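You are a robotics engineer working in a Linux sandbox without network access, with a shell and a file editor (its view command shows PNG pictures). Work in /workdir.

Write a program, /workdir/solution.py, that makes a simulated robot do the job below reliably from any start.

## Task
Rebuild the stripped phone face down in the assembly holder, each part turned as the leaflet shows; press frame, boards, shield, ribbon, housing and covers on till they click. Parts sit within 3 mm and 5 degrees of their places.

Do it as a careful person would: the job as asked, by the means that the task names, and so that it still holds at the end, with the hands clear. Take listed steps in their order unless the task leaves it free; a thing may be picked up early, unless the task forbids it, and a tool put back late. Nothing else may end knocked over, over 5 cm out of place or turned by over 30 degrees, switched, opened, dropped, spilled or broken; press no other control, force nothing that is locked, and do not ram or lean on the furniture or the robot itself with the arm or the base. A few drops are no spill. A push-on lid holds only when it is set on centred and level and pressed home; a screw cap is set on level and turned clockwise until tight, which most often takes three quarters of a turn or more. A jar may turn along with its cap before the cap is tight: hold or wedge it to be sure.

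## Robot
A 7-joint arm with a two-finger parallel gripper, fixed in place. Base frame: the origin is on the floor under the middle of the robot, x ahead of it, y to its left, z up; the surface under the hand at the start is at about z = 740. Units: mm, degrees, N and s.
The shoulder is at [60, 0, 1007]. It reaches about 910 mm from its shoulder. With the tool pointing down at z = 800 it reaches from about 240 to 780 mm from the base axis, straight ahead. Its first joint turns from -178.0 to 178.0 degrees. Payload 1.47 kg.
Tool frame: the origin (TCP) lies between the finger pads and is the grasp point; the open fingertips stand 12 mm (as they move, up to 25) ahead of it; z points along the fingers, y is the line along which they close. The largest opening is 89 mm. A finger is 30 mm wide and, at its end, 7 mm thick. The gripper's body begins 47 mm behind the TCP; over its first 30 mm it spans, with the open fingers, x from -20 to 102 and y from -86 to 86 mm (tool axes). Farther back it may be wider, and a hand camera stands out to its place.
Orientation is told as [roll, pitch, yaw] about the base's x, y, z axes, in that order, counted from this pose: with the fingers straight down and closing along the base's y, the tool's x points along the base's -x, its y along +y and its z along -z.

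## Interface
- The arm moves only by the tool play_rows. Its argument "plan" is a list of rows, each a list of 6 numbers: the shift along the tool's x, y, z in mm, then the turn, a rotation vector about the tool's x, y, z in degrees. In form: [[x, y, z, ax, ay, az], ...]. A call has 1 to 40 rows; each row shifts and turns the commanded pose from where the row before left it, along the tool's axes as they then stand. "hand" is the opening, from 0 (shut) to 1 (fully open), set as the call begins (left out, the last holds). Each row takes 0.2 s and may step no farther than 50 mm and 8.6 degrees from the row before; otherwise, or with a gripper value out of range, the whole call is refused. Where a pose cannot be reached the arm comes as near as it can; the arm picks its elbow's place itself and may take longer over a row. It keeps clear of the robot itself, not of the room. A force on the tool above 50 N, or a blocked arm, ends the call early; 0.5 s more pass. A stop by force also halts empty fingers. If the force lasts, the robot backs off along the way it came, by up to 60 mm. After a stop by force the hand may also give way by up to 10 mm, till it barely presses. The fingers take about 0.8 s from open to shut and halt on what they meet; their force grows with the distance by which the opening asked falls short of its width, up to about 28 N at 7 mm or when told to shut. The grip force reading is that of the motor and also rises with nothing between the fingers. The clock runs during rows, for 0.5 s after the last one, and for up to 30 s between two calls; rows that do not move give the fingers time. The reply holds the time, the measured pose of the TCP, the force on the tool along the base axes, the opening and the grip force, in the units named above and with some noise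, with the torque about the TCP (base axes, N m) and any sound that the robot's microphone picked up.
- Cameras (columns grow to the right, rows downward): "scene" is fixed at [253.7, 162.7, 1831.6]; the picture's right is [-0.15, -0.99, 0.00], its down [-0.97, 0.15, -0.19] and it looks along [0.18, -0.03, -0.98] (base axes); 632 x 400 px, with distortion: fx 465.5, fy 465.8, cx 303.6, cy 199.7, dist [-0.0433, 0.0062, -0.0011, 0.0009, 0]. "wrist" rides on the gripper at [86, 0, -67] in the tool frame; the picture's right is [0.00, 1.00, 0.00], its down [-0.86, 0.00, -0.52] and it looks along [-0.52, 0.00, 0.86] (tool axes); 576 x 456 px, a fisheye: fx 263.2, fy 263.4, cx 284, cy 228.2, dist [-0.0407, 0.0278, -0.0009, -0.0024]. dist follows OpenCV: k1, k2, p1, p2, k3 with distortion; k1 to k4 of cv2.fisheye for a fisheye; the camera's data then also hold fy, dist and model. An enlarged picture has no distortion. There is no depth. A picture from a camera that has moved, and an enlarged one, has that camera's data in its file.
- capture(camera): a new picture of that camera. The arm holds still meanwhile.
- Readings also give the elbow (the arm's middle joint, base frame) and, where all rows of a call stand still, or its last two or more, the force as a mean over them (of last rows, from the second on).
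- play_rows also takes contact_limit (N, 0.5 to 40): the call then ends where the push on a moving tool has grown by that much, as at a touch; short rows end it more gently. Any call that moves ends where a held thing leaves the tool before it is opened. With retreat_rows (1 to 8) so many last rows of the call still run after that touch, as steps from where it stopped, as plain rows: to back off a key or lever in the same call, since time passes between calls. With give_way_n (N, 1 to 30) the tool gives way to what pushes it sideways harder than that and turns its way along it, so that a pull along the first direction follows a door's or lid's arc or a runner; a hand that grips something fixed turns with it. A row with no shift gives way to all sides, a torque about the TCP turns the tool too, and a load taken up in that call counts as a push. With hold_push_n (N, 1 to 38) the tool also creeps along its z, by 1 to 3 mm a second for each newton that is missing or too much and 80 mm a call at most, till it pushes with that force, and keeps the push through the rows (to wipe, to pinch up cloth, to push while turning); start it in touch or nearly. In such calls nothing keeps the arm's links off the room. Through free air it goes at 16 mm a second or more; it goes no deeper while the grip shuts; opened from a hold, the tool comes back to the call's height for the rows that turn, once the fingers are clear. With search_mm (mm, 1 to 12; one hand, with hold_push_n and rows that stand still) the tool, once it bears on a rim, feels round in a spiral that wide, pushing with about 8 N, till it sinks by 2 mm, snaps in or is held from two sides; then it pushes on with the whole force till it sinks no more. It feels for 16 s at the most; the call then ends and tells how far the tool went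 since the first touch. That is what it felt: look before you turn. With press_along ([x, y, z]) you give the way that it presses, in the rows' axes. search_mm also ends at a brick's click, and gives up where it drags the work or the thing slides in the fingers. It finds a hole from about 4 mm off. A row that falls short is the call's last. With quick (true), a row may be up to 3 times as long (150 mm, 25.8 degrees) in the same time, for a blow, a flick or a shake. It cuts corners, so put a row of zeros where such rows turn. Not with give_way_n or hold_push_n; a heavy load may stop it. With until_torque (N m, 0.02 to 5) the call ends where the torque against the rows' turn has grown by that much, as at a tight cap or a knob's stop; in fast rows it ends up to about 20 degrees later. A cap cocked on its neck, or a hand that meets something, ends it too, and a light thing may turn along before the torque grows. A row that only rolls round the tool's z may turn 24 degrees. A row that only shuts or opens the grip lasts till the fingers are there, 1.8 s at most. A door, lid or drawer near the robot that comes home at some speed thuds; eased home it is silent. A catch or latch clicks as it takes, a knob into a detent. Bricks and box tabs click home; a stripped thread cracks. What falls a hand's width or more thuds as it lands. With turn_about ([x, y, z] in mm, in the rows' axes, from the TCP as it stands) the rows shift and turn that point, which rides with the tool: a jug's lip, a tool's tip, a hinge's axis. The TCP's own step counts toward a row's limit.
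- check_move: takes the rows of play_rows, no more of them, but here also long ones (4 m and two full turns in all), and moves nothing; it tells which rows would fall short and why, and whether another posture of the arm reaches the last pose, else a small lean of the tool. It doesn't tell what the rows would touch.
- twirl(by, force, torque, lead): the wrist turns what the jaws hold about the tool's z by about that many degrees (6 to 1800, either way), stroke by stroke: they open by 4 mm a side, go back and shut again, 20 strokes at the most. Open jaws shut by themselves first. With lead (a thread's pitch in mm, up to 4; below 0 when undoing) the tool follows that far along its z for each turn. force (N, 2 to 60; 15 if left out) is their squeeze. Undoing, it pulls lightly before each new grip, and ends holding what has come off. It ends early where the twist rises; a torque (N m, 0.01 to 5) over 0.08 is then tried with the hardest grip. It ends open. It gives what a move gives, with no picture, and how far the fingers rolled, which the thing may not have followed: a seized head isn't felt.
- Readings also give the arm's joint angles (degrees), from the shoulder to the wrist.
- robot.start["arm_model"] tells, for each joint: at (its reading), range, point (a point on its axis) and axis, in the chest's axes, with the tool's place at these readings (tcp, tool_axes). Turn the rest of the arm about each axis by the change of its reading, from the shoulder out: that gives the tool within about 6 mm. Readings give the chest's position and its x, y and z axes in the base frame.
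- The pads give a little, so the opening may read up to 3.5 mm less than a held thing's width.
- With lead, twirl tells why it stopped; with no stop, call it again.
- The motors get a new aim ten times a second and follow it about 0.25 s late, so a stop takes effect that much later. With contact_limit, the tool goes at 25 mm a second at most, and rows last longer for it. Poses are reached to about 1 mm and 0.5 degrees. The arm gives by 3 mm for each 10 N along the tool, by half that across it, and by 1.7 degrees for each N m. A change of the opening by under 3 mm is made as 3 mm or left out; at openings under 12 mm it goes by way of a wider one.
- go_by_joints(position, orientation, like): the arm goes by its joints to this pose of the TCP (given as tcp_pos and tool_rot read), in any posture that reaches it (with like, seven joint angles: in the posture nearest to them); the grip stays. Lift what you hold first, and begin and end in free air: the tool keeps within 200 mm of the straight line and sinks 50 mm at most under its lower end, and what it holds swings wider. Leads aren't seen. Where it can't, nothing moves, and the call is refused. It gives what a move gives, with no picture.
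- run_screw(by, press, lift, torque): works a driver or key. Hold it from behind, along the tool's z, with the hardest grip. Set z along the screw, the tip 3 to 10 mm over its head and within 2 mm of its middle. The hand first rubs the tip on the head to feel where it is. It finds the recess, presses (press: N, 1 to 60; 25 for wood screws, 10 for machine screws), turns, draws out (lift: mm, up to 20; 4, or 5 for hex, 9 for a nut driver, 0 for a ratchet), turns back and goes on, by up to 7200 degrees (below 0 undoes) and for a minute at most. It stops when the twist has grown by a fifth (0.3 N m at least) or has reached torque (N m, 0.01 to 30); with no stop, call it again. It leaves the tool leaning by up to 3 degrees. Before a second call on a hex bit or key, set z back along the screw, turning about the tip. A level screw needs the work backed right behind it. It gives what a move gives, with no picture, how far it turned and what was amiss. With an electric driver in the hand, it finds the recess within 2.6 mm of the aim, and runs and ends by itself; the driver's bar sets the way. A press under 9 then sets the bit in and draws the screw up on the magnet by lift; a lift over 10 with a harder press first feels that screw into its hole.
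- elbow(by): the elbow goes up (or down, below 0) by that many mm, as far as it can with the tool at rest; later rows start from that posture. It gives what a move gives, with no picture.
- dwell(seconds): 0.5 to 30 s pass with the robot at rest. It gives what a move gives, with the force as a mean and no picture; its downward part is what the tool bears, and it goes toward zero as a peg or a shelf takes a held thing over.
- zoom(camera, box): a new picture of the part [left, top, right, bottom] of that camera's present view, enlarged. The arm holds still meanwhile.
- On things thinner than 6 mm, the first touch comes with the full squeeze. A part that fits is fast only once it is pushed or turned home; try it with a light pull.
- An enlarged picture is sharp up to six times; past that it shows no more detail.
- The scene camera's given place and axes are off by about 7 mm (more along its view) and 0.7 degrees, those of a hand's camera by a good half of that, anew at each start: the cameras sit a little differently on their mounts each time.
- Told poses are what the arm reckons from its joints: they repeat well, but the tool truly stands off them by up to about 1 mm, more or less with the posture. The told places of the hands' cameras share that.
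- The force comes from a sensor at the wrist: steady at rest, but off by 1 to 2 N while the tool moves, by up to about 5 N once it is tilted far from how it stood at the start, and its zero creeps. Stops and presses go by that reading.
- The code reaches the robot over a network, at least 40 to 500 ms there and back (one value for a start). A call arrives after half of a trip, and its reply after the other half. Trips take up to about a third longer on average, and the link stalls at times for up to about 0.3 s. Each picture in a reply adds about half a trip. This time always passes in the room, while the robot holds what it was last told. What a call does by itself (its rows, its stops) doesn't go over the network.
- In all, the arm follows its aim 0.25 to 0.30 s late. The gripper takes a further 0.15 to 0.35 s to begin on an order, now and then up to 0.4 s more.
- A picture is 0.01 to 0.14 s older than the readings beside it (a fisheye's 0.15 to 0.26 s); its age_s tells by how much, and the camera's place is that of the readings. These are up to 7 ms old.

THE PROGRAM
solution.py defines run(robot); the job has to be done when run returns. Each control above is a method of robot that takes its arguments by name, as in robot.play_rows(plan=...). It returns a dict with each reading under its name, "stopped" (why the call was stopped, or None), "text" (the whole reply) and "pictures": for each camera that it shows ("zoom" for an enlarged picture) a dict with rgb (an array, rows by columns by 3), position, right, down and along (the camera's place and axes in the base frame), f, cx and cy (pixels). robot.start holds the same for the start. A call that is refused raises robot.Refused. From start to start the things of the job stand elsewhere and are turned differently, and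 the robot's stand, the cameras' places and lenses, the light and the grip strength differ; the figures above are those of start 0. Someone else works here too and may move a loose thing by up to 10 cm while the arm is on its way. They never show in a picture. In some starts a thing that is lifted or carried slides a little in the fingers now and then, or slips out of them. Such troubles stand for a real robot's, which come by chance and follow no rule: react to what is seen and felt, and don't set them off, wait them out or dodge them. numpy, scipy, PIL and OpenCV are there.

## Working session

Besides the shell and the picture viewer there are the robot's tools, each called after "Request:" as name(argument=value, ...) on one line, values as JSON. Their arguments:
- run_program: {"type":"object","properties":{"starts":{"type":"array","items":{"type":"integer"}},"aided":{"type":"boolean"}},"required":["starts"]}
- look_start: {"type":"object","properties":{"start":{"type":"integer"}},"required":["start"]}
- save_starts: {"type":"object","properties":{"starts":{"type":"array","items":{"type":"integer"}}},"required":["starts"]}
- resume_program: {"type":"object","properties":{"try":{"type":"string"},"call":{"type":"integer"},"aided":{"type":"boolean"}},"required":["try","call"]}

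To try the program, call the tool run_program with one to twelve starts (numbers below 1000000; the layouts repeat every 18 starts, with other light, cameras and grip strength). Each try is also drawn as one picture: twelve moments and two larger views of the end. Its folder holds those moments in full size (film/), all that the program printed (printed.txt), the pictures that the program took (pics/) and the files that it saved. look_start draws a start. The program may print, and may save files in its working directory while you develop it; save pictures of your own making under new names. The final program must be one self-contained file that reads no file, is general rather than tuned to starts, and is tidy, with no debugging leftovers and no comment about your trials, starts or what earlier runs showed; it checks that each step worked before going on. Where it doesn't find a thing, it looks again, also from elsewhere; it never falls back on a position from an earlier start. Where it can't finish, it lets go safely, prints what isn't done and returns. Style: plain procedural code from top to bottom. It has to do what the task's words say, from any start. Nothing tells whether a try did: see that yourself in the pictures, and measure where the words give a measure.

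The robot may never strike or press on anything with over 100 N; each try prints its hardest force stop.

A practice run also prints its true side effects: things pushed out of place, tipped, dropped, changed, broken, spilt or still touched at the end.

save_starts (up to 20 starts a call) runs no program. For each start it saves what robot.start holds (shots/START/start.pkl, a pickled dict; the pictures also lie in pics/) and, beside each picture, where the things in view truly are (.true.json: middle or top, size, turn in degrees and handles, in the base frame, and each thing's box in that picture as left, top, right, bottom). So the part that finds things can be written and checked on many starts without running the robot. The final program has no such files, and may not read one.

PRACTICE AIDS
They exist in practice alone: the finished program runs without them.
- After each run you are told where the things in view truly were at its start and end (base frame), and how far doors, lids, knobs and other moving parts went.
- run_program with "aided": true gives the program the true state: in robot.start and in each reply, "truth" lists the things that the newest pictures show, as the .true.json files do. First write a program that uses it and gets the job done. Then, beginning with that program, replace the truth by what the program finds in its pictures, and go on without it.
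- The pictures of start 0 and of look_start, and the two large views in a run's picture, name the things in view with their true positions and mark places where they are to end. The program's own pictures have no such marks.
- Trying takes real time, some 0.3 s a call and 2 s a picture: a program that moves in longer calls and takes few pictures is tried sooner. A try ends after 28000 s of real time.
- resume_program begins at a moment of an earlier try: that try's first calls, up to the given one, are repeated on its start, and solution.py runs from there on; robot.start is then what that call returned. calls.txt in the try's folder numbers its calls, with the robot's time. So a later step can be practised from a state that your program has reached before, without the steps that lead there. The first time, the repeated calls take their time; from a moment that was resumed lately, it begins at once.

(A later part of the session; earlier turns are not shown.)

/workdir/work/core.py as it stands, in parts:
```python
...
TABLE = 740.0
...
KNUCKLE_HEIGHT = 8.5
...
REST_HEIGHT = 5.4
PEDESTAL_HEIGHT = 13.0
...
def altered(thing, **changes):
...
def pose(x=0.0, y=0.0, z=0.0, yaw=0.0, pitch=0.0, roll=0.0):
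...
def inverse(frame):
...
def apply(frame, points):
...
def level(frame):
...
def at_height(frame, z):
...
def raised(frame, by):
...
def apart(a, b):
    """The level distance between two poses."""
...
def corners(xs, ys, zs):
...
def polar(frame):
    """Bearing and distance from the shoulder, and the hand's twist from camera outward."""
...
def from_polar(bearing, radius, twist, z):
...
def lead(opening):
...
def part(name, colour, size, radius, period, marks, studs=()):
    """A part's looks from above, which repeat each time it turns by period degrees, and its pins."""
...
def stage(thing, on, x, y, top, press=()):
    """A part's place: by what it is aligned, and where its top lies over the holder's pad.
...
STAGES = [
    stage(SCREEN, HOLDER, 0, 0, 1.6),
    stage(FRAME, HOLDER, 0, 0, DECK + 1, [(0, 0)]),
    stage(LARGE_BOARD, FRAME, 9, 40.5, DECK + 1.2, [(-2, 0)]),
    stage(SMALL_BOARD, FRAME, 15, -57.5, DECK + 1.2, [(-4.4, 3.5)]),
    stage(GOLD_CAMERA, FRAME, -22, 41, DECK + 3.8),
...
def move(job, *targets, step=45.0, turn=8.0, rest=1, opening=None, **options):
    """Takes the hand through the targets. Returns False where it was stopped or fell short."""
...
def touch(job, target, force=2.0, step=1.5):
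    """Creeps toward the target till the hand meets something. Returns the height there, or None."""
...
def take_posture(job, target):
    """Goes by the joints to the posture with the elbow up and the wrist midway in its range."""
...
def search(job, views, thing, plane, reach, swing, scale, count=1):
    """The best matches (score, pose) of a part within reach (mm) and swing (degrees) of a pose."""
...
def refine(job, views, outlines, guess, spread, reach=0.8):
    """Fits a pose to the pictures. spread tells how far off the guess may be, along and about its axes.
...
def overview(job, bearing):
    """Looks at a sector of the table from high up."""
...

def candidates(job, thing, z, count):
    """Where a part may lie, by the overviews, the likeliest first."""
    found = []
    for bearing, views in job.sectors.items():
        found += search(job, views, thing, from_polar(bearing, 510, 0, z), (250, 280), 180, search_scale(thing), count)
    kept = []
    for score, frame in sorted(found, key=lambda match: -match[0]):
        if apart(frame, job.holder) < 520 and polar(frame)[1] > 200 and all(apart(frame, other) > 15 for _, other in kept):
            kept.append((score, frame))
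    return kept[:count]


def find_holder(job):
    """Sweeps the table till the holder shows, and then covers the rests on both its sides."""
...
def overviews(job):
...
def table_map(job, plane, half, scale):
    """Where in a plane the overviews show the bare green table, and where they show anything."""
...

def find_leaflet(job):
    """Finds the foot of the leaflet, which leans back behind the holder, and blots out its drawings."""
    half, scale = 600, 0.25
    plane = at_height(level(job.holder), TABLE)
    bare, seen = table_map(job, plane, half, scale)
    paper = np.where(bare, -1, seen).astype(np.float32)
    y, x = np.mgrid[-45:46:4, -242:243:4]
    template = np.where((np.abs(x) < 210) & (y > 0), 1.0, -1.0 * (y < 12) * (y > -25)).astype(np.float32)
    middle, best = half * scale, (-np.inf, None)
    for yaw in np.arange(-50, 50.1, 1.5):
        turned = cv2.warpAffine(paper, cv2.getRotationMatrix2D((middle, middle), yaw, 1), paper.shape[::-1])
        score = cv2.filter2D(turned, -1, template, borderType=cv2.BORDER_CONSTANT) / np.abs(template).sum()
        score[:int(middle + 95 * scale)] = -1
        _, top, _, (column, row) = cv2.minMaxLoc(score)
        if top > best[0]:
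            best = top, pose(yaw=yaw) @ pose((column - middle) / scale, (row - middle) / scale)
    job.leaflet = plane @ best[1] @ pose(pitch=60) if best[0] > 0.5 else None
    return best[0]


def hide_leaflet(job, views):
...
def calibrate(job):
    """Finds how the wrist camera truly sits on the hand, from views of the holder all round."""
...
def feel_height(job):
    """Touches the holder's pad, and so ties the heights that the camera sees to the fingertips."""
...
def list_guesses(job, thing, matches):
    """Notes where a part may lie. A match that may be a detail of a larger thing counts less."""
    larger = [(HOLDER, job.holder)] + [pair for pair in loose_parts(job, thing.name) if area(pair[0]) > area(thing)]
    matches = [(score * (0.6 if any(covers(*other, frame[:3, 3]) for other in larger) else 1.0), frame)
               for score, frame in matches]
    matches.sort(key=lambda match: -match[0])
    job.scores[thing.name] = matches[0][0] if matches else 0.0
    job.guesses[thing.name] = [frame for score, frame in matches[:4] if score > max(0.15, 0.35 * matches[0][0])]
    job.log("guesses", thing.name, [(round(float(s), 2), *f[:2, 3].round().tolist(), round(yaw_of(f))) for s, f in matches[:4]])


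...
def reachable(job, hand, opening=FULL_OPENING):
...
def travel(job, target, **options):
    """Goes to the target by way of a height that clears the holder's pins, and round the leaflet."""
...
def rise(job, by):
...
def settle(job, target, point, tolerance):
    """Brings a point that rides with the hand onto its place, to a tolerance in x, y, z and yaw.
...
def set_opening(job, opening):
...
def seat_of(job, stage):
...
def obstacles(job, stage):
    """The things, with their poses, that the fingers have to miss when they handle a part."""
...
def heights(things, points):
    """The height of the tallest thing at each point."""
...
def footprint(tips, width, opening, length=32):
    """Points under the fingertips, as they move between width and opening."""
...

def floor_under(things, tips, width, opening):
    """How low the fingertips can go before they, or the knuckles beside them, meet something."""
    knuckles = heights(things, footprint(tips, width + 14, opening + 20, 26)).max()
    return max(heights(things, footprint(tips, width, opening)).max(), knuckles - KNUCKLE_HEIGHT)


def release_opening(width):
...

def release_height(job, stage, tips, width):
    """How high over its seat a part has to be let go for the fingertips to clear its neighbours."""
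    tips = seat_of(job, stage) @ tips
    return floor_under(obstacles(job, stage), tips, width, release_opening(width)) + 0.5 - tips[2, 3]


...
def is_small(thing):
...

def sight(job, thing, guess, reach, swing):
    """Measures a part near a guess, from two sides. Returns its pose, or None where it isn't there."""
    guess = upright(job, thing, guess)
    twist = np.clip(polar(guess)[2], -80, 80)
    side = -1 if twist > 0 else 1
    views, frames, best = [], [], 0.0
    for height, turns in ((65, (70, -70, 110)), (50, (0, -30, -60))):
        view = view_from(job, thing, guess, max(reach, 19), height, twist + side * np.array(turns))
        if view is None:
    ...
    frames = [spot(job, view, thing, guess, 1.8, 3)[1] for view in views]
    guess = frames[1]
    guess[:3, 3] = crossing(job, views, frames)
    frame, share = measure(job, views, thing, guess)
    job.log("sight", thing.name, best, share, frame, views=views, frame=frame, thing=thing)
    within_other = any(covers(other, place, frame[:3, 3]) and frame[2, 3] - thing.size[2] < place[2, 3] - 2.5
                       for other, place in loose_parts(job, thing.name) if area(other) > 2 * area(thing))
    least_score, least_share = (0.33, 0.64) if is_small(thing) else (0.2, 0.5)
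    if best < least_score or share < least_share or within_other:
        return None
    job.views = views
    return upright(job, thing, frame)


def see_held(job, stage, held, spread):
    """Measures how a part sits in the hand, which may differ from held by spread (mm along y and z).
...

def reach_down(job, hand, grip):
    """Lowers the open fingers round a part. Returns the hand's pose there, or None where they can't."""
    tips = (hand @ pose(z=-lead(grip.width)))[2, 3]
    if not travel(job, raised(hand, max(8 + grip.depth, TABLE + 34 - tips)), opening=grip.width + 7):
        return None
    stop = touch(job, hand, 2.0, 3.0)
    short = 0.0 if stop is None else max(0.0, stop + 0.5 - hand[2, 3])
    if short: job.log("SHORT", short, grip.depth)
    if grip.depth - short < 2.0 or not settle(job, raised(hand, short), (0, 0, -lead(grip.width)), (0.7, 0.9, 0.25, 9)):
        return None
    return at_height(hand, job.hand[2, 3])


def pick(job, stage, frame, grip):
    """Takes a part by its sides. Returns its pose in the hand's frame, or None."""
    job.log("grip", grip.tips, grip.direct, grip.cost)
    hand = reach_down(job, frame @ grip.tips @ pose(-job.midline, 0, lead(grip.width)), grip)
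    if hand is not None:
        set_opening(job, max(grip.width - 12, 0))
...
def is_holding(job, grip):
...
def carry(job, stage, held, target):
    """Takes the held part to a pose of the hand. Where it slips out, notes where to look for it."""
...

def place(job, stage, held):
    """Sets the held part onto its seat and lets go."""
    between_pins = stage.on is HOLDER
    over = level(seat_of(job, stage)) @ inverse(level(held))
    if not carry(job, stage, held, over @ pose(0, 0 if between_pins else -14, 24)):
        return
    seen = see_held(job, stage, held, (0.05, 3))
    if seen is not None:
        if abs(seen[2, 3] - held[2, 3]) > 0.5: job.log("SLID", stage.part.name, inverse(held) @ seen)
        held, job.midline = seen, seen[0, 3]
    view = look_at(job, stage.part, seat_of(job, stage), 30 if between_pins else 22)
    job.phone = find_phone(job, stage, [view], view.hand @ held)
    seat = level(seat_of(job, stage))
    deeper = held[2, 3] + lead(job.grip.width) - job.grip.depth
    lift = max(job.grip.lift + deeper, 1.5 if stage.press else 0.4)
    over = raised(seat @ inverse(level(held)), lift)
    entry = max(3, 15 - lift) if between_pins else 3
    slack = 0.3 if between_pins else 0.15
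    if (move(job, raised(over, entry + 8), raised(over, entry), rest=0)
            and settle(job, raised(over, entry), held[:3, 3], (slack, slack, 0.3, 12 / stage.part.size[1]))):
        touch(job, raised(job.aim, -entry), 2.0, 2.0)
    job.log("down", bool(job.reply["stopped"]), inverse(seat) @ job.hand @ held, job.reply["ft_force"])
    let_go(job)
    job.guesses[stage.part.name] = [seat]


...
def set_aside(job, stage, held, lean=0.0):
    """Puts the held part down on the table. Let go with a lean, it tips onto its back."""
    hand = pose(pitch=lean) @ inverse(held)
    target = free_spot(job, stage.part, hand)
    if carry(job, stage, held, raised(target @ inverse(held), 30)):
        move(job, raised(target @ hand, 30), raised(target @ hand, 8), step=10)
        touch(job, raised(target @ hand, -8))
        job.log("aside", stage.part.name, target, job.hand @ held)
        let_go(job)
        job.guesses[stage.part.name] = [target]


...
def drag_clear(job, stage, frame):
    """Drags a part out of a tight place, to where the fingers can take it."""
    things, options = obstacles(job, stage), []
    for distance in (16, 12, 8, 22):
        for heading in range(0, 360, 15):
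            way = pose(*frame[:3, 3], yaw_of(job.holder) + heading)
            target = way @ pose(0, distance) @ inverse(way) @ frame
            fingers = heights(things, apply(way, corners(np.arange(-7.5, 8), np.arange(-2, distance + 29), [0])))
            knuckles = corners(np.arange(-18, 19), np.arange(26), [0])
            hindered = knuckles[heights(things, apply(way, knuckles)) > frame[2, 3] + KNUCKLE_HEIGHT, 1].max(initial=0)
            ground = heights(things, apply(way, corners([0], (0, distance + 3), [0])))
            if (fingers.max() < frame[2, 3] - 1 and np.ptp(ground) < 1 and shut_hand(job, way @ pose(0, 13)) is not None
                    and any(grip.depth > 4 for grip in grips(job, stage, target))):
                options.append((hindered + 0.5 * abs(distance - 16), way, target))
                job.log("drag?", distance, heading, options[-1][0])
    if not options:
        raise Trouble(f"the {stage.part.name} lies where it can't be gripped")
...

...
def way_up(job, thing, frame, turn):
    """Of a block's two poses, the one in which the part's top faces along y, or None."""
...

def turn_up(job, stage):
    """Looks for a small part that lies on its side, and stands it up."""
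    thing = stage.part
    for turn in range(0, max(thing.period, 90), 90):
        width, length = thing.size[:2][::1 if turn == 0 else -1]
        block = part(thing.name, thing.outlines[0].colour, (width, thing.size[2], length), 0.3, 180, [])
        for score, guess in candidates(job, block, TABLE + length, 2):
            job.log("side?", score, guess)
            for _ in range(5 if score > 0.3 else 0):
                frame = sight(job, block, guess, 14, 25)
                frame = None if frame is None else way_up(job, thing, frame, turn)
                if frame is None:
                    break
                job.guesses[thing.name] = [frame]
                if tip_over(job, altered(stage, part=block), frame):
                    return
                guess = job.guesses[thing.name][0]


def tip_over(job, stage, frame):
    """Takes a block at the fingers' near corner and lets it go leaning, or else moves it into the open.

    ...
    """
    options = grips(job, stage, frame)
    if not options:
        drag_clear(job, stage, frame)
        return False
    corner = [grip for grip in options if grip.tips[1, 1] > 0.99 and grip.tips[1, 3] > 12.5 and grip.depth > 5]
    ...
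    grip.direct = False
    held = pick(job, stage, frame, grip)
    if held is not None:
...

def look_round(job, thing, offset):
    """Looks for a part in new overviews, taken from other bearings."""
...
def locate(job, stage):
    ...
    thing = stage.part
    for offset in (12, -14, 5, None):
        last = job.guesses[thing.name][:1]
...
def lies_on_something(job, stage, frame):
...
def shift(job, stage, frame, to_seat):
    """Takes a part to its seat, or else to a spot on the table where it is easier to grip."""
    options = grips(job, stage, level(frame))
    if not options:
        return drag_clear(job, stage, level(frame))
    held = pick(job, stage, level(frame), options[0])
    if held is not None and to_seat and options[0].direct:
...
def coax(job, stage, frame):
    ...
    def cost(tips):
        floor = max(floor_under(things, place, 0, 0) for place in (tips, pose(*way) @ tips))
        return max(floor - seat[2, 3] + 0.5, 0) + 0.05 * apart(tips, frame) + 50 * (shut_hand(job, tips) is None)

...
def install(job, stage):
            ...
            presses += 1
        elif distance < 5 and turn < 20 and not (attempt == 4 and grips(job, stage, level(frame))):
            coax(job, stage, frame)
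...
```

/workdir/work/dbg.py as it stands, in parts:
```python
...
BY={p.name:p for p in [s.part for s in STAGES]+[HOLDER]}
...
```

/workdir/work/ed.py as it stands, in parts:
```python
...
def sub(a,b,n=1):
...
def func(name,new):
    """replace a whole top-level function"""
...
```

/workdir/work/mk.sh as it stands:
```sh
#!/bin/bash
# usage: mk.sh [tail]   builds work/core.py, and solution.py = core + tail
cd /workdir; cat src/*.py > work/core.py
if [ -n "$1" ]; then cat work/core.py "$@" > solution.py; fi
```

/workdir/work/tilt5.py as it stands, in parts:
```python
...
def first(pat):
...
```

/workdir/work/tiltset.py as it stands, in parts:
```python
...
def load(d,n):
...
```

Request:
run_program(starts=[0], aided=true)

```text
start 0: the program ran to its end; ended at 944 s after 367 calls; force stops 7, the hardest at 53 N; side effects: none; picture: runs/036_start0/film.png
truly, at the start (base frame, mm): copper backed screen middle [428.0, 358.0, 754.0], turned -92.0 degrees; large camera module middle [623.0, 205.0, 756.0], turned -105.0 degrees; gold camera module middle [611.0, 162.0, 756.0], turned -105.0 degrees; blue selfie camera middle [378.0, 92.0, 743.0], turned 2.0 degrees; red ear speaker middle [571.0, 173.0, 755.0], turned -105.0 degrees; round vibration motor middle [542.0, 227.0, 755.0], turned -105.0 degrees; black loudspeaker middle [502.0, 238.0, 756.0], turned -105.0 degrees; yellow headphone jack middle [530.0, 184.0, 756.0], turned -105.0 degrees; white pouch battery middle [360.0, -98.0, 755.0], turned -71.0 degrees; pocketed middle frame middle [431.0, 458.0, 756.0], turned -92.0 degrees; large teal circuit board middle [487.0, -35.0, 754.0], turned -71.0 degrees; small teal port board middle [440.0, -51.0, 755.0], turned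 -71.0 degrees; silver shield can middle [490.0, 195.0, 754.0], turned -105.0 degrees; orange ribbon link middle [481.0, -84.0, 753.0], turned -71.0 degrees; black inner housing middle [516.0, -210.0, 752.0], turned -89.0 degrees; steel blue back plate middle [517.0, -310.0, 754.0], turned -89.0 degrees
truly, at the end (base frame, mm): copper backed screen middle [428.0, 358.0, 754.0], turned -92.0 degrees; large camera module middle [623.0, 205.0, 756.0], turned -105.0 degrees; gold camera module middle [611.0, 162.0, 756.0], turned -105.0 degrees; blue selfie camera middle [378.0, 92.0, 743.0], turned 2.0 degrees; red ear speaker middle [571.0, 173.0, 755.0], turned -105.0 degrees; round vibration motor middle [542.0, 227.0, 755.0], turned -105.0 degrees; black loudspeaker middle [502.0, 238.0, 756.0], turned -105.0 degrees; yellow headphone jack middle [530.0, 184.0, 756.0], turned -105.0 degrees; white pouch battery middle [360.0, -98.0, 755.0], turned -71.0 degrees; pocketed middle frame middle [431.0, 458.0, 756.0], turned -92.0 degrees; large teal circuit board middle [590.0, -32.0, 741.0], turned -92.0 degrees; small teal port board middle [359.0, 30.0, 742.0], turned -74.0 degrees; silver shield can middle [490.0, 195.0, 754.0], turned -105.0 degrees; orange ribbon link middle [348.0, 189.0, 741.0], turned -94.0 degrees; black inner housing middle [516.0, -210.0, 752.0], turned -89.0 degrees; steel blue back plate middle [517.0, -310.0, 754.0], turned -89.0 degrees
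```

```bash
cd /workdir; grep "PINCH\|LIFT\|SHAKE\|Trace\|Error\|force" runs/036_start0/log.txt | cut -c6-170
```

```text
  151 PINCH large board {'F': 8} 741.72 0.06 0.16 2.66 [1.5, -0.6, 4.2] 30.40 1.50 [-0.5, -1.5, 8.8]
  155 LIFT False 29.70 0.10
  172 TEXT ['stopped in row 10: the force on the tool passed its limit at 50 N (the readings are from after the stop); the commanded pose is now the measured one']
  178 PINCH large board {'F': 20} 741.81 -0.04 0.36 2.96 [0.1, -0.6, 0.1] 27.30 4.60 [-5.2, -1.2, 20.1]
  180 LIFT False 29.70 0.00
  204 PINCH large board {'F': 34} 741.75 0.16 -0.94 2.86 [-10.9, -0.2, 28.9] 24.80 11.90 [-10.2, -3.0, 39.7]
  207 LIFT False 30.10 0.10
  230 PINCH large board {'F': 15, 'sq': 1.5} 741.59 0.06 0.16 1.16 [-6.3, -0.6, 15.7] 40.20 0.00 [-1.3, -0.6, 4.1]
  233 LIFT False 40.20 0.00
  256 PINCH large board {'F': 10, 'lean': 12} 741.54 -0.14 -0.34 0.36 [-4.0, -0.2, 10.0] 41.30 26.00 [-1.4, -0.4, 7.6]
  260 LIFT True 41.30 24.90
  263 SHAKE True 41.30 25.30 #9
  293 PINCH large board {'F': 25, 'lean': 12} 742.32 0.06 -1.74 0.46 [-10.8, 0.3, 25.9] 41.60 26.30 [-11.2, -0.9, 25.8]
  296 LIFT True 41.60 26.10
  299 SHAKE True 41.60 25.70 #11
  332 PINCH large board {'F': 15, 'turn': 90} 742.16 0.14 -0.26 1.64 [-2.0, 0.1, 15.1] 15.70 1.20 [-3.6, -0.7, 14.1]
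  336 LIFT False 15.00 0.10
  362 PINCH large board {'F': 3, 'special': 1} 741.86 -0.19 -0.39 -0.49 [-0.7, -1.1, 3.0] 0.00 22.60 [-0.7, -1.0, 2.3]
  363 LIFT False 0.70 0.00
  387 PINCH large board {'F': 12, 'special': 1} 741.84 -0.17 -0.67 -0.67 [-4.9, -0.5, 12.0] 0.00 21.50 [-1.2, -1.2, 12.9]
  389 LIFT False 2.10 0.60
  448 PINCH small board {'F': 8} 741.64 0.09 -0.01 2.39 [-3.1, -1.1, 9.2] 17.10 0.10 [-1.2, -0.2, 4.2]
  452 LIFT False 17.50 0.00
  472 TEXT ['stopped in row 1: the force on the tool passed its limit at 50 N (the readings are from after the stop); the commanded pose is now the measured one']
  474 PINCH small board {'F': 20} 741.59 0.29 0.29 2.49 [-3.6, -2.1, 15.4] 12.90 0.00 [-2.6, -1.4, 8.0]
  477 LIFT False 17.50 0.00
  497 TEXT ['stopped in row 2: the force on the tool passed its limit at 50 N (the readings are from after the stop); the commanded pose is now the measured one']
  499 PINCH small board {'F': 34} 741.17 0.19 0.09 3.49 [-11.3, -2.5, 35.3] 8.40 0.10 [-2.9, -0.7, 6.6]
  503 LIFT False 17.80 0.10
  525 PINCH small board {'F': 15, 'sq': 1.5} 741.86 0.19 -0.01 1.59 [-5.7, -1.9, 15.3] 27.30 4.10 [-5.0, -1.8, 17.1]
  526 LIFT False 25.50 0.10
  550 PINCH small board {'F': 10, 'lean': 12} 741.86 0.02 -0.08 0.32 [-2.8, -2.0, 11.1] 29.00 28.00 [-2.8, -1.9, 11.4]
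  553 LIFT True 29.00 27.30
  556 SHAKE True 29.00 28.20 #22
  587 PINCH small board {'F': 25, 'lean': 12} 741.68 0.32 0.22 0.42 [-5.0, -2.6, 17.8] 29.00 25.10 [-9.6, 2.4, 31.7]
  590 LIFT True 29.00 24.10
  593 SHAKE True 29.00 24.70 #24
  625 PINCH small board {'F': 15, 'turn': 90} 741.46 0.35 -0.25 1.15 [-4.7, 0.5, 16.6] 7.70 11.50 [0.5, -1.3, 1.7]
  628 LIFT False 8.40 0.00
  654 PINCH small board {'F': 3, 'special': 1} 741.38 0.40 0.30 1.90 [-0.4, -1.2, 3.2] 0.00 22.60 [0.1, -1.2, 1.1]
  654 LIFT False 0.00 22.80
  681 PINCH small board {'F': 12, 'special': 1} 741.84 0.13 -0.57 1.23 [-3.8, -2.2, 14.1] 0.00 11.70 [-0.3, -3.0, 12.1]
  683 LIFT False 0.00 0.00
  743 PINCH ribbon {'F': 8} 742.33 -0.06 -0.16 1.24 [-3.1, -2.8, 9.9] 0.00 22.30 [-0.7, -1.2, 8.4]
  745 LIFT False 0.00 21.80
  769 PINCH ribbon {'F': 20} 742.63 0.14 -0.06 1.64 [-7.4, -4.6, 21.4] 4.90 18.50 [-3.7, -4.2, 19.6]
  769 TEXT ['stopped in row 2: the force on the tool passed its limit at 50 N (the readings are from after the stop); the commanded pose is now the measured one']
  770 LIFT False 0.00 13.30
  791 TEXT ['stopped in row 1: the force on the tool passed its limit at 50 N (the readings are from after the stop); the commanded pose is now the measured one']
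  792 PINCH ribbon {'F': 34} 742.43 0.04 -0.06 1.44 [-10.8, -5.4, 32.3] 0.00 2.10 [-2.4, -1.2, 10.1]
  794 LIFT False 0.00 0.10
  817 PINCH ribbon {'F': 15, 'sq': 1.5} 742.51 -0.16 -0.26 1.14 [-4.7, -2.0, 15.1] 6.60 12.70 [-3.3, -5.1, 18.1]
  819 LIFT False 7.70 0.00
  843 PINCH ribbon {'F': 10, 'lean': 12} 742.89 0.18 0.28 3.68 [0.4, -0.9, 0.9] 10.10 28.10 [0.7, -1.0, 1.1]
  846 LIFT True 10.10 27.80
  849 SHAKE True 10.10 28.10 #35
  874 TEXT ['stopped in row 3: the force on the tool passed its limit at 51 N (the readings are from after the stop); the commanded pose is now the measured one']
  876 TEXT ['stopped in row 6: the force on the tool passed its limit at 53 N (the readings are from after the stop); the commanded pose is now the measured one']
  879 PINCH ribbon {'F': 25, 'lean': 12} 742.50 0.18 -0.12 1.08 [-2.9, -0.5, 6.0] 0.00 22.10 [0.0, -2.0, 4.5]
  882 LIFT False 0.00 22.70
  918 PINCH ribbon {'F': 3, 'special': 1} 742.74 0.14 0.14 1.44 [-0.7, -1.9, 3.8] 0.00 21.60 [0.5, -1.1, 1.4]
  919 LIFT False 0.00 22.60
  942 PINCH ribbon {'F': 12, 'special': 1} 743.18 0.14 0.04 -0.06 [-3.3, -1.8, 11.1] 10.10 27.20 [-0.7, -2.0, 9.7]
  944 LIFT False 0.00 0.00
```

```bash
cd /workdir; python3 work/sv.py 036_start0 s=430 9 22 35; cat > work/marks.py <<'E'
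from tiltset import *
import collections
S=collections.defaultdict(list)
for d in sorted(glob.glob('/workdir/runs/035*')):
    L=open(d+'/log.txt').read().split('\n')
    for i,l in enumerate(L):
        m=re.search(r' sight ([a-z ]+) .* #(\d+)',l)
        if m and BY[m.group(1)].size.max()<45:
            nxt=' '.join(L[i+1:i+3]);ok='placed' if 'placed' in nxt else 'grip' if ' grip ' in nxt else 'other'
            job,views,thing,frame=load(d,int(m.group(2)))
            if ok=='placed' and 'TRUE tilt 0' not in nxt: continue
            S[thing.name,ok].append(refine(job,views,thing.outlines[1:],frame,(.3,.3,.3,.2,.2,.5),.4)[1])
for k in sorted(S): print(k,len(S[k]),np.sort(S[k])[:4] if k[1]!='other' else np.sort(S[k])[::-1][:14])
E
cd work; python3 marks.py
```

```text
('ear speaker', 'grip') 11 [0.89 0.89 1.   1.  ]
('ear speaker', 'placed') 11 [0.89 0.99 1.   1.  ]
('gold camera', 'grip') 11 [0.88 0.96 0.99 1.  ]
('gold camera', 'other') 4 [1.   0.61 0.6  0.55]
('gold camera', 'placed') 11 [0.85 0.98 0.99 1.  ]
('headphone jack', 'grip') 11 [0.85 0.95 0.95 0.97]
('headphone jack', 'placed') 11 [0.67 0.78 0.82 0.88]
('large board', 'grip') 11 [0.72 0.82 0.94 0.95]
('large board', 'placed') 22 [0.81 0.82 0.85 0.86]
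('large camera', 'grip') 11 [0.78 0.83 0.99 0.99]
('large camera', 'other') 6 [1.   1.   0.99 0.98 0.9  0.45]
('large camera', 'placed') 11 [0.83 0.83 0.84 0.94]
('lens cover', 'grip') 10 [0.93 0.97 0.97 0.97]
('lens cover', 'placed') 16 [0.78 0.99 0.99 0.99]
('loudspeaker', 'grip') 11 [0.97 0.98 1.   1.  ]
('loudspeaker', 'placed') 11 [0.84 0.86 1.   1.  ]
('selfie camera', 'grip') 16 [0.74 0.75 0.75 0.75]
('selfie camera', 'other') 4 [1. 1. 1. 1.]
('selfie camera', 'placed') 10 [0.79 0.88 0.88 0.9 ]
('shield', 'grip') 11 [1. 1. 1. 1.]
('shield', 'placed') 22 [0.71 0.88 0.92 0.93]
('small board', 'grip') 11 [0.82 0.83 0.87 0.89]
('small board', 'placed') 22 [0.79 0.88 0.89 0.89]
('vibration motor', 'grip') 11 [0.88 0.93 0.93 0.96]
('vibration motor', 'placed') 10 [0.68 0.87 0.93 0.99]
```

View /workdir/work/t.png

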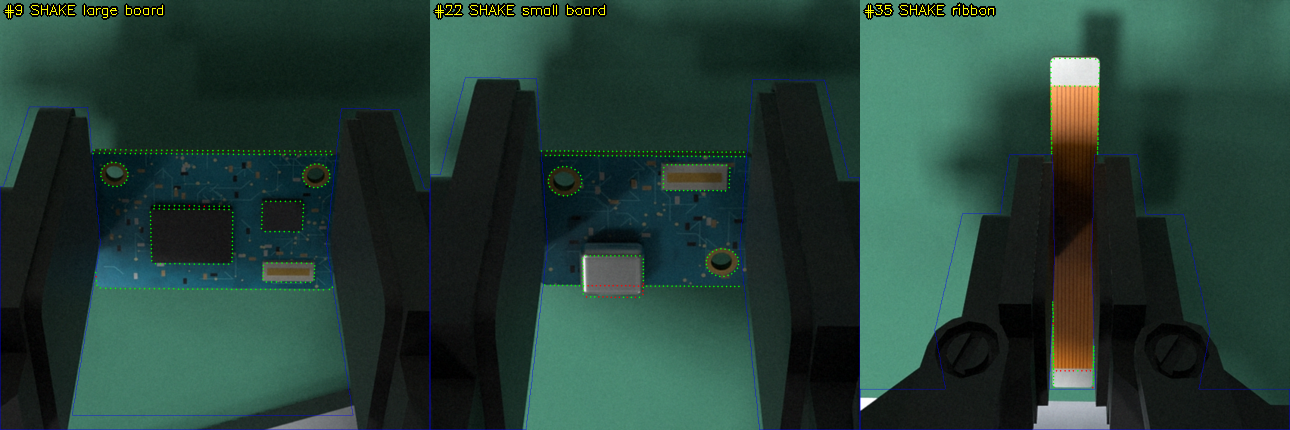

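```bash
cd /workdir; for d in runs/035*; do awk -v d=$d '/SNAP strays/{exit} /guesses (large|gold) camera|sight (large|gold) camera|spot (large|gold) camera|stray (large|gold)/{print substr(d,10), substr($0,11,140)}' $d/log.txt; done | grep -v "guesses.*\[(0.[6-9]" | head -50; tail -12 runs/035_start49/log.txt | cut -c1-220
```

```text
start45  guesses gold camera [(0.22, 334.0, -51.0, -123), (0.22, 117.0, 337.0, -59), (0.22, -74.0, 370.0, -2), (0.18, 132.0, 438.0, -1)]
start45  spot gold camera 0.05 (331.68 -71.10 758.60 | -20.95 | 0.0 0.0)
start45  spot gold camera 0.04 (117.10 331.07 758.60 | -45.55 | 0.0 0.0)
start45  spot gold camera 0.04 (-61.20 354.51 758.60 | -23.70 | 0.0 0.0)
start45  spot gold camera 0.13 (120.70 425.53 758.60 | 7.52 | 0.0 0.0)
start45  spot gold camera 0.05 (132.28 439.20 758.60 | 5.91 | 0.0 0.0)
start45  guesses gold camera [(0.16, 431.0, -126.0, -131), (0.09, 451.0, -94.0, -131), (0.09, 420.0, -118.0, -123)]
start45  spot gold camera 0.04 (433.73 -134.63 750.60 | -29.09 | 0.0 0.0)
start45  spot gold camera 0.85 (262.63 537.68 754.60 | -44.80 | 0.0 0.0)
start45  spot gold camera 0.82 (259.10 537.43 754.60 | -44.80 | 0.0 0.0)
start45  sight gold camera 1.00 (261.02 540.03 759.04 | -44.07 | -0.1 0.2) 1.00 (261.03 540.03 759.04 | -44.34 | -0.4 1.0) #2
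start45  stray gold camera (261.02 540.03 759.04 | -44.07 | -0.1 0.2) (-123.07 19.98 9.04 | 0.94 | -0.1 0.1) False
start46  guesses large camera [(0.39, 172.0, 383.0, -36), (0.39, 185.0, 396.0, -36), (0.21, 240.0, 394.0, -23), (0.2, 42.0, 635.0, -36)]
start46  guesses gold camera [(0.3, 318.0, 493.0, -51), (0.16, 186.0, 396.0, -1), (0.15, 173.0, 384.0, -1), (0.13, 172.0, 618.0, 31)]
start46  spot large camera 0.53 (183.59 396.61 758.80 | -33.53 | 0.0 0.0)
start46  spot large camera 0.50 (186.28 397.07 758.80 | -31.86 | 0.0 0.0)
start46  sight large camera 0.84 (184.95 395.26 755.72 | -25.93 | -0.1 -0.0) 0.84 (184.94 395.26 755.72 | -25.84 | -0.3 0.0) #2
start46  spot large camera 0.54 (171.82 384.73 758.80 | -41.35 | 0.0 0.0)
start46  spot large camera 0.49 (173.43 384.24 758.80 | -27.51 | 0.0 0.0)
start46  sight large camera 0.85 (172.35 382.98 756.25 | -27.05 | 0.1 -0.0) 0.84 (172.35 382.97 756.26 | -27.13 | 0.5 -0.4) #3
start46  spot large camera 0.09 (227.83 404.19 758.80 | -45.98 | 0.0 0.0)
start46  spot large camera 0.25 (40.44 638.56 758.80 | -34.68 | 0.0 0.0)
start46  spot large camera 0.21 (42.38 638.29 758.80 | -35.28 | 0.0 0.0)
start46  sight large camera 0.49 (41.62 637.42 757.22 | -35.13 | 0.0 0.2) 0.48 (41.56 637.22 756.43 | -38.46 | -4.7 5.4) #4
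start46  guesses large camera [(0.37, 185.0, 393.0, -65), (0.34, 172.0, 381.0, -65), (0.14, 198.0, 436.0, -52)]
start46  spot large camera 0.52 (185.64 392.07 750.80 | -46.97 | 0.0 0.0)
start46  spot large camera 0.31 (181.31 393.77 750.80 | -50.82 | 0.0 0.0)
start46  sight large camera 0.78 (185.30 395.38 756.57 | -47.24 | -0.2 0.0) 0.76 (185.30 395.38 756.57 | -46.94 | -1.3 0.2) #5
start46  spot large camera 0.55 (186.15 392.52 750.80 | -45.87 | 0.0 0.0)
start46  spot large camera 0.49 (181.37 393.64 750.80 | -41.97 | 0.0 0.0)
start46  sight large camera 0.77 (185.25 395.24 756.38 | -40.60 | 0.1 -0.1) 0.80 (185.24 395.23 756.36 | -43.19 | 1.3 -0.4) #6
start46  spot large camera 0.76 (288.17 521.92 754.80 | -46.02 | 0.0 0.0)
start46  spot large camera 0.22 (284.78 522.36 754.80 | -47.69 | 0.0 0.0)
start46  sight large camera 0.90 (287.16 524.40 758.94 | -45.93 | -0.1 0.1) 0.86 (287.18 524.40 758.93 | -46.20 | -0.8 0.7) #7
start46  stray large camera (287.16 524.40 758.94 | -45.93 | -0.1 0.1) (-143.70 28.85 9.66 | -0.90 | -0.0 0.3) False
start49  guesses large camera [(0.39, 185.0, 383.0, -29), (0.39, 197.0, 397.0, 35), (0.19, 54.0, 622.0, 48), (0.18, 198.0, 372.0, -23)]
start49  guesses gold camera [(0.24, -92.0, 216.0, -10), (0.19, 73.0, 329.0, -10), (0.18, 208.0, 242.0, -26), (0.18, 186.0, 384.0, 15)]
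start49  spot gold camera 0.11 (-95.68 218.49 758.60 | -6.92 | 0.0 0.0)
start49  spot gold camera 0.10 (-94.74 217.90 758.60 | -5.52 | 0.0 0.0)
start49  spot gold camera 0.06 (91.72 329.69 758.60 | -40.29 | 0.0 0.0)
start49  spot gold camera 0.05 (208.47 220.13 758.60 | -39.26 | 0.0 0.0)
start49  spot gold camera 0.11 (185.72 384.16 758.60 | -67.52 | 0.0 0.0)
start49  spot gold camera 0.13 (187.61 383.68 758.60 | -53.91 | 0.0 0.0)
start49  sight gold camera 0.50 (186.19 383.09 756.72 | -52.64 | -0.0 0.1) 0.52 (186.21 383.11 756.69 | -53.70 | -1.1 1.4) #2
start49  guesses gold camera [(0.28, -130.0, 197.0, -43), (0.26, -139.0, 161.0, 14), (0.17, -67.0, 183.0, 14)]
start49  spot gold camera 0.22 (-129.80 195.63 750.60 | -54.87 | 0.0 0.0)
start49  spot gold camera 0.20 (-129.80 195.63 750.60 | -57.67 | 0.0 0.0)
start49  sight gold camera 0.63 (-117.75 309.74 983.23 | -54.85 | -0.0 0.0) 0.59 (-117.82 309.91 983.34 | -54.93 | 8.2 -0.8) #3
start49  spot gold camera 0.24 (-138.08 160.37 750.60 | -76.50 | 0.0 0.0)
start49  spot gold camera 0.24 (-137.88 160.41 750.60 | -80.50 | 0.0 0.0)
  53   115 spot gold camera 0.20 (-129.80 195.63 750.60 | -57.67 | 0.0 0.0)
  53   115 sight gold camera 0.63 (-117.75 309.74 983.23 | -54.85 | -0.0 0.0) 0.59 (-117.82 309.91 983.34 | -54.93 | 8.2 -0.8) #3
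  54   115 TEXT ["out of reach, approached as far as the arm can: row 1 (row 1: the arm would meet the robot's body; short by 9.0 mm and 1.0 degrees)"]
  55   116 spot gold camera 0.24 (-138.08 160.37 750.60 | -76.50 | 0.0 0.0)
  56   116 TEXT ["out of reach, approached as far as the arm can: row 1 (row 1: the arm would meet the robot's body; short by 6.0 mm and 2.0 degrees)"]
  57   118 spot gold camera 0.24 (-137.88 160.41 750.60 | -80.50 | 0.0 0.0)
  57   118 sight gold camera 0.52 (-138.19 160.54 750.68 | -75.17 | -0.0 -0.1) 0.54 (-137.98 161.06 751.50 | -78.65 | -6.2 0.0) #4
  58   118 TEXT ["out of reach, approached as far as the arm can: row 1 (row 1: the arm would meet the robot's body; short by 9.0 mm and 0.0 degrees)"]
  59   119 spot gold camera 0.15 (-66.24 182.56 750.60 | -73.73 | 0.0 0.0)
  60   119 TEXT ["out of reach, approached as far as the arm can: row 1 (row 1: the arm would meet the robot's body; short by 4.0 mm and 2.0 degrees)"]
  61   120 spot gold camera 0.18 (-66.16 182.47 750.60 | -73.94 | 0.0 0.0)
```

```bash
cd /workdir/work; cat > e3.py <<'E'
from ed import *
func('floor_under','''
def room_under(things, tips, width, opening, ground=TABLE):
    """How far the fingertips can sink from a pose before they, or the knuckles beside them, meet something."""
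    knuckles = footprint(tips @ pose(z=KNUCKLE_HEIGHT), width + 14, opening + 20, 26)
    points = np.vstack([footprint(tips, width, opening), knuckles])
    return (points[:, 2] - np.maximum(heights(things, points), ground)).min()
''')
func('release_height','''
def stances(length):
    """Ways to stand the fingers along a part: their shift and lean, and what speaks against each.

    Leaning a little, their corner bites on a thin part. Leaning more, the hand reaches farther.
    """
    limit, edge = max(14, length // 2 - 18), length // 2 - 3
    return ([(shift, 0, 0.06 * abs(shift) + 0.6 * max(0, abs(shift) - limit + 6)) for shift in np.arange(-limit, limit + 1)]
            + [(12.5 + spot, 12, 12 + 0.15 * abs(spot)) for spot in np.arange(-edge, edge + 1, 2)]
            + [(13, lean, lean) for lean in (20, 35, 45)])
''')
func('grips','''
def grips(job, stage, seen):
    """The ways to take a part that was seen at this pose, the best first.

    Each has the fingertips' pose in the part's frame and the width between them, and tells whether
    the part can be set onto its seat in that grip. The squeeze rights a small part that is tilted.
    """
    thing, things, seat = stage.part, obstacles(job, stage), seat_of(job, stage)
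    frame = level(seen) if is_small(thing) else seen
    on_table = frame[2, 3] - thing.size[2] < TABLE + REST_HEIGHT - 1.5
    ground = TABLE if on_table else TABLE + REST_HEIGHT
    bare = table_map(job, at_height(level(frame), TABLE + REST_HEIGHT), 130, 1)[0] if on_table else np.ones((261, 261))
    options = []
    for turn in (0, 180, 90, 270):
        width, length = thing.size[:2][::1 if turn % 180 == 0 else -1]
        slope = abs((inverse(frame) @ seen @ pose(yaw=turn))[2, 1])
        for shift, lean, cost in stances(length) if width < 75 else ():
            tips = pose(yaw=turn) @ pose(0, shift - 15, pitch=lean) @ pose(0, 15)
            depth = min(stage.depth, room_under(things, frame @ tips, width, width + 7, ground) - 0.3)
            tips = raised(tips, -depth)
            hand = tips @ pose(z=lead(width))
            body = apply(frame @ hand, corners((-88, 88), (-20, 104), [47]))
            if (depth < (min(2.2, thing.size[2] - 1.5) if lean else 2.2) or body[:, 2].min() < TABLE + 34
                    or not reachable(job, frame @ hand, width + 7)):
                continue
            lift = 0.5 - room_under(things, seat @ tips, width, release_opening(width))
            direct = lean < 15 and lift < 8.5 and reachable(job, seat @ hand)
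            columns, rows, _ = (footprint(tips, width + 4, width + 7) + 130.5).astype(int).T
            failures = sum(np.abs(other - frame @ tips)[:2] @ [8, 8, 0, 1] @ [1, 1] < 8 for other in job.failed_grips)
            cost += ((max(lift, 0) if direct else 20) + 2 * (stage.depth - depth) + (0, 1, 2, 1)[turn // 90]
                     + 40 * slope + 60 * (1 - bare[rows, columns].mean()) + 30 * failures)
            options.append(SimpleNamespace(frame=frame, tips=tips, width=width, depth=depth, lean=lean, lift=lift,
                                           direct=direct, cost=cost))
    return sorted(options, key=lambda option: option.cost)
''')
func('reach_down','''
def reach_down(job, hand, grip):
    """Lowers the open fingers round a part, for a thin one till they touch the ground. Returns whether they got there."""
    tips = (hand @ pose(z=-lead(grip.width)))[2, 3]
    if not travel(job, raised(hand, max(8 + grip.depth, TABLE + 34 - tips)), opening=grip.width + 7):
        return False
    if grip.depth < 2.2:
        move(job, raised(hand, 6), step=6, rest=2, contact_limit=3.0)
        touch(job, raised(hand, -3), 3.0)
        job.log("PINCH", job.hand[2, 3] - hand[2, 3], grip.depth)
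        return job.hand[2, 3] < hand[2, 3] + grip.depth + 2
    stop = touch(job, hand, 2.0, 3.0)
    short = 0.0 if stop is None else max(0.0, stop + 0.5 - hand[2, 3])
    if short: job.log("SHORT", short, grip.depth)
    if grip.depth - short < 2.0:
        return grip.lean > 0 and grip.depth - short > 0
    return settle(job, raised(hand, short), (0, 0, -lead(grip.width)), (0.7, 0.9, 0.25, 9))
''')
func('pick','''
def pick(job, stage, grip):
    """Takes a part by its sides. Returns its pose in the hand's frame, or None."""
    job.log("grip", grip.tips, grip.direct, grip.cost)
    frame = grip.frame
    hand = frame @ grip.tips @ pose(-job.midline, 0, lead(grip.width))
    if reach_down(job, hand, grip):
        set_opening(job, max(grip.width - 12, 0))
        job.log("gripped", job.opening, job.reply["finger_force"], job.reply["ft_force"])
        held = inverse(at_height(hand, job.hand[2, 3])) @ frame if is_holding(job, grip) else None
        if held is not None and grip.direct:
            held = see_held(job, stage, held, (3, 0.05))
        if held is not None:
            job.grip = grip
            on_pedestal = abs(frame[2, 3] - stage.part.size[2] - TABLE - PEDESTAL_HEIGHT) < 1.5
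            if is_small(stage.part) and on_pedestal and not lies_on_something(job, stage, frame):
                job.pedestals.append((stage.part, at_height(frame, TABLE + PEDESTAL_HEIGHT)))
            return held
        set_opening(job, grip.width + 7)
    job.log("NOPICK", job.reply["stopped"])
    job.failed_grips.append(frame @ grip.tips)
    rise(job, 15)
    return None
''')
sub('''def place(job, stage, held):''','''def hand_at_seat(job, stage, held):
    lean = pose(pitch=job.grip.lean)
    return level(seat_of(job, stage)) @ inverse(level(lean @ held)) @ lean


def place(job, stage, held):''')
sub('''    over = level(seat_of(job, stage)) @ inverse(level(held))
    if not carry(job, stage, held, over @ pose(0, 0 if between_pins else -14, 24)):''','''    if not carry(job, stage, held, raised(hand_at_seat(job, stage, held) @ pose(0, 0 if between_pins else -14), 24)):''')
sub('''    deeper = held[2, 3] + lead(job.grip.width) - job.grip.depth
''','''    deeper = held[2, 3] + lead(job.grip.width) - inverse(job.grip.tips)[2, 3]
''')
sub("    over = raised(seat @ inverse(level(held)), lift)\n","    over = raised(hand_at_seat(job, stage, held), lift)\n")
sub("held = pick(job, stage, frame, grip)","held = pick(job, stage, grip)")
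sub('''    options = grips(job, stage, level(frame))
    if not options:
        return drag_clear(job, stage, level(frame))
    held = pick(job, stage, level(frame), options[0])''','''    options = grips(job, stage, frame)
    if not options:
        return drag_clear(job, stage, level(frame))
    held = pick(job, stage, options[0])''')
sub("grips(job, stage, level(frame))):","grips(job, stage, frame)):")
sub('''        floor = max(floor_under(things, place, 0, 0) for place in (tips, pose(*way) @ tips))
        return max(floor - seat[2, 3] + 0.5, 0) +''','''        room = min(room_under(things, at_height(place, seat[2, 3]), 0, 0) for place in (tips, pose(*way) @ tips))
        return max(0.5 - room, 0) +''')
sub("any(grip.depth > 4 for grip in grips(job, stage, target))","any(grip.depth > min(4, stage.part.size[2] - 1) for grip in grips(job, stage, target))")
# marks
sub('''    if best < least_score or share < least_share or within_other:''','''    if best < least_score or share < least_share or within_other or not shows_marks(job, views, thing, frame):''')
sub('''def sight(job, thing, guess, reach, swing):''','''def shows_marks(job, views, thing, frame):
    """Whether the marks on a part's top show, as they don't where it lies upside down."""
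    marks = thing.outlines[1:]
    return not marks or refine(job, views, marks, frame, (0.3, 0.3, 0.3, 0.2, 0.2, 0.5), 0.4)[1] > 0.42


def sight(job, thing, guess, reach, swing):''')
# table outline
sub('''        if apart(frame, job.holder) < 520 and polar(frame)[1] > 200 and all(apart(frame, other) > 15 for _, other in kept):''',
'''        if over_table(job, frame) and all(apart(frame, other) > 15 for _, other in kept):''')
sub('''def candidates(job, thing, z, count):''','''def over_table(job, frame):
    return cv2.pointPolygonTest(job.table, frame[:2, 3].tolist(), True) > -10 and 200 < polar(frame)[1] < 800


def candidates(job, thing, z, count):''')
sub('''def find_leaflet(job):''','''def find_table(job):
    """Finds the outline of the table's top round the holder."""
    half, scale = 560, 0.2
    plane = at_height(level(job.holder), TABLE)
    bare = cv2.morphologyEx(table_map(job, plane, half, scale)[0].astype(np.uint8), cv2.MORPH_OPEN, np.ones((5, 5)))
    points = np.pad(np.argwhere(bare)[:, ::-1] / scale - half, ((0, 0), (0, 1)))
    job.table = cv2.convexHull(apply(plane, points)[:, :2].astype(np.float32))


def find_leaflet(job):''')
sub('''               for score, frame in matches]
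    matches.sort''','''               for score, frame in matches if over_table(job, frame)]
    matches.sort''')
func('look_round','')
func('survey','''
def look_round(job, things, offset):
    """Looks for parts in new overviews, taken from bearings between the first ones."""
    job.sectors = {}
    bearings = np.arange(job.bearings[0] - 32, job.bearings[-1] + 1, 32) + offset
    for bearing in bearings[::1 if polar(job.aim)[0] < bearings.mean() else -1]:
        overview(job, bearing)
    hide_leaflet(job, overviews(job))
    for thing in things:
        list_guesses(job, thing, candidates(job, thing, TABLE + 9 + thing.size[2], 6))


def survey(job):
    """Finds the holder and the leaflet, and where each part seems to lie."""
    take_posture(job, from_polar(0, 480, 0, TABLE + 330))
    find_holder(job)
    find_leaflet(job)
    calibrate(job)
    job.log("felt", feel_height(job), job.mount, job.holder)
    job.log("leaflet", find_leaflet(job), job.leaflet)
    hide_leaflet(job, overviews(job))
    find_table(job)
    job.bearings = sorted(job.sectors)
    things = sorted((stage.part for stage in STAGES), key=area, reverse=True)
    for thing in things:
        list_guesses(job, thing, candidates(job, thing, TABLE + PEDESTAL_HEIGHT + thing.size[2], 6))
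    dazzled = [thing for thing in things if job.scores[thing.name] < 0.45]
    if dazzled:
        look_round(job, dazzled, 16)
''')
sub("    for offset in (12, -14, 5, None):","    for offset in (8, 24, 16, 0, None):")
sub("look_round(job, thing, offset)","look_round(job, [thing], offset)")
func('turn_up','''
def turn_up(job, stage):
    """Looks for a small part that lies on its side or upside down, and tips it a quarter turn onward."""
    thing = stage.part
    width, length, height = thing.size
    lies = [((width, height, length), 0), ((length, height, width), 90)][:1 if width == length else 2]
    for size, turn in lies + [((max(width, length), min(width, length), height), None)]:
        block = part(thing.name, thing.outlines[0].colour, size, thing.outlines[0].radius if turn is None else 0.3, 180, [])
        for score, guess in candidates(job, block, TABLE + 3 + size[2], 2):
            job.log("side?", turn, score, guess)
            for _ in range(5 if score > 0.3 else 0):
                frame = sight(job, block, guess, 14, 25)
                if frame is not None and turn is not None:
                    frame = way_up(job, thing, frame, turn)
                if frame is None:
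                    break
                job.guesses[thing.name] = [frame]
                if tip_over(job, altered(stage, part=block), frame, turn is None):
                    return
                guess = job.guesses[thing.name][0]
''')
func('tip_over','''
def tip_over(job, stage, frame, either_way):
    """Takes a block at the fingers' far corner and lets it go leaning, or else moves it into the open.

    Returns whether it was tipped.
    """
    options = grips(job, stage, frame)
    if not options:
        drag_clear(job, stage, frame)
        return False
    corner = [grip for grip in options if grip.lean == 0 and grip.depth > min(5, stage.part.size[2] - 1)
              and grip.tips[1, 1] * grip.tips[1, 3] > 12.5 and (either_way or grip.tips[1, 1] > 0)]
    grip = corner[0] if corner else options[0]
    grip.direct = False
    held = pick(job, stage, grip)
    if held is not None:
        topples = np.degrees(np.arctan2(*stage.part.size[1:]))
        set_aside(job, stage, held, np.clip(topples + 10, 55, 74) if corner else 0.0)
    return held is not None and bool(corner)
''')
sub("    hand = pose(pitch=lean) @ inverse(held)\n","    hand = inverse(held) @ pose(0, -15, -lead(job.grip.width), pitch=lean) @ pose(0, 15, lead(job.grip.width))\n")
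E
python3 e3.py; ./mk.sh; grep -n "floor_under\|release_height" core.py; grep -n -A14 "^def set_aside" core.py; grep -h "aside\|face" ../runs/034_start16/log.txt | cut -c1-160
```

```text
1218:def set_aside(job, stage, held, lean=0.0):
1219-    """Puts the held part down on the table. Let go with a lean, it tips onto its back."""
1220-    hand = inverse(held) @ pose(0, -15, -lead(job.grip.width), pitch=lean) @ pose(0, 15, lead(job.grip.width))
1221-    target = free_spot(job, stage.part, hand)
1222-    if carry(job, stage, held, raised(target @ inverse(held), 30)):
1223-        move(job, raised(target @ hand, 30), raised(target @ hand, 8), step=10)
1224-        touch(job, raised(target @ hand, -8))
1225-        job.log("aside", stage.part.name, target, job.hand @ held)
1226-        let_go(job)
1227-        job.guesses[stage.part.name] = [target]
1228-
1229-
1230-def shut_hand(job, tips):
1231-    """A pose of the hand, either way round, that has its shut fingertips at this pose, or None."""
1232-    hands = [tips @ pose(yaw=turn) @ pose(-job.midline, 0, lead(0)) for turn in (0, 180)]
  59   148 face 0.04 (485.55 -71.15 747.59 | -176.97 | 0.0 0.0) #3
  61   156 face 0.65 (485.55 -71.15 747.59 | 3.03 | 0.0 0.0) #4
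  71   185 aside selfie camera (365.84 25.65 748.00 | -89.81 | 0.0 0.0) (365.92 25.72 747.99 | -89.70 | -0.1 -0.1)
  79   203 face 0.74 (366.73 24.89 748.16 | -89.23 | 0.0 0.0) #6
  86   228 aside selfie camera (365.84 25.65 748.00 | 0.19 | 0.0 0.0) (366.44 25.32 746.52 | 0.20 | 55.1 0.0)
```

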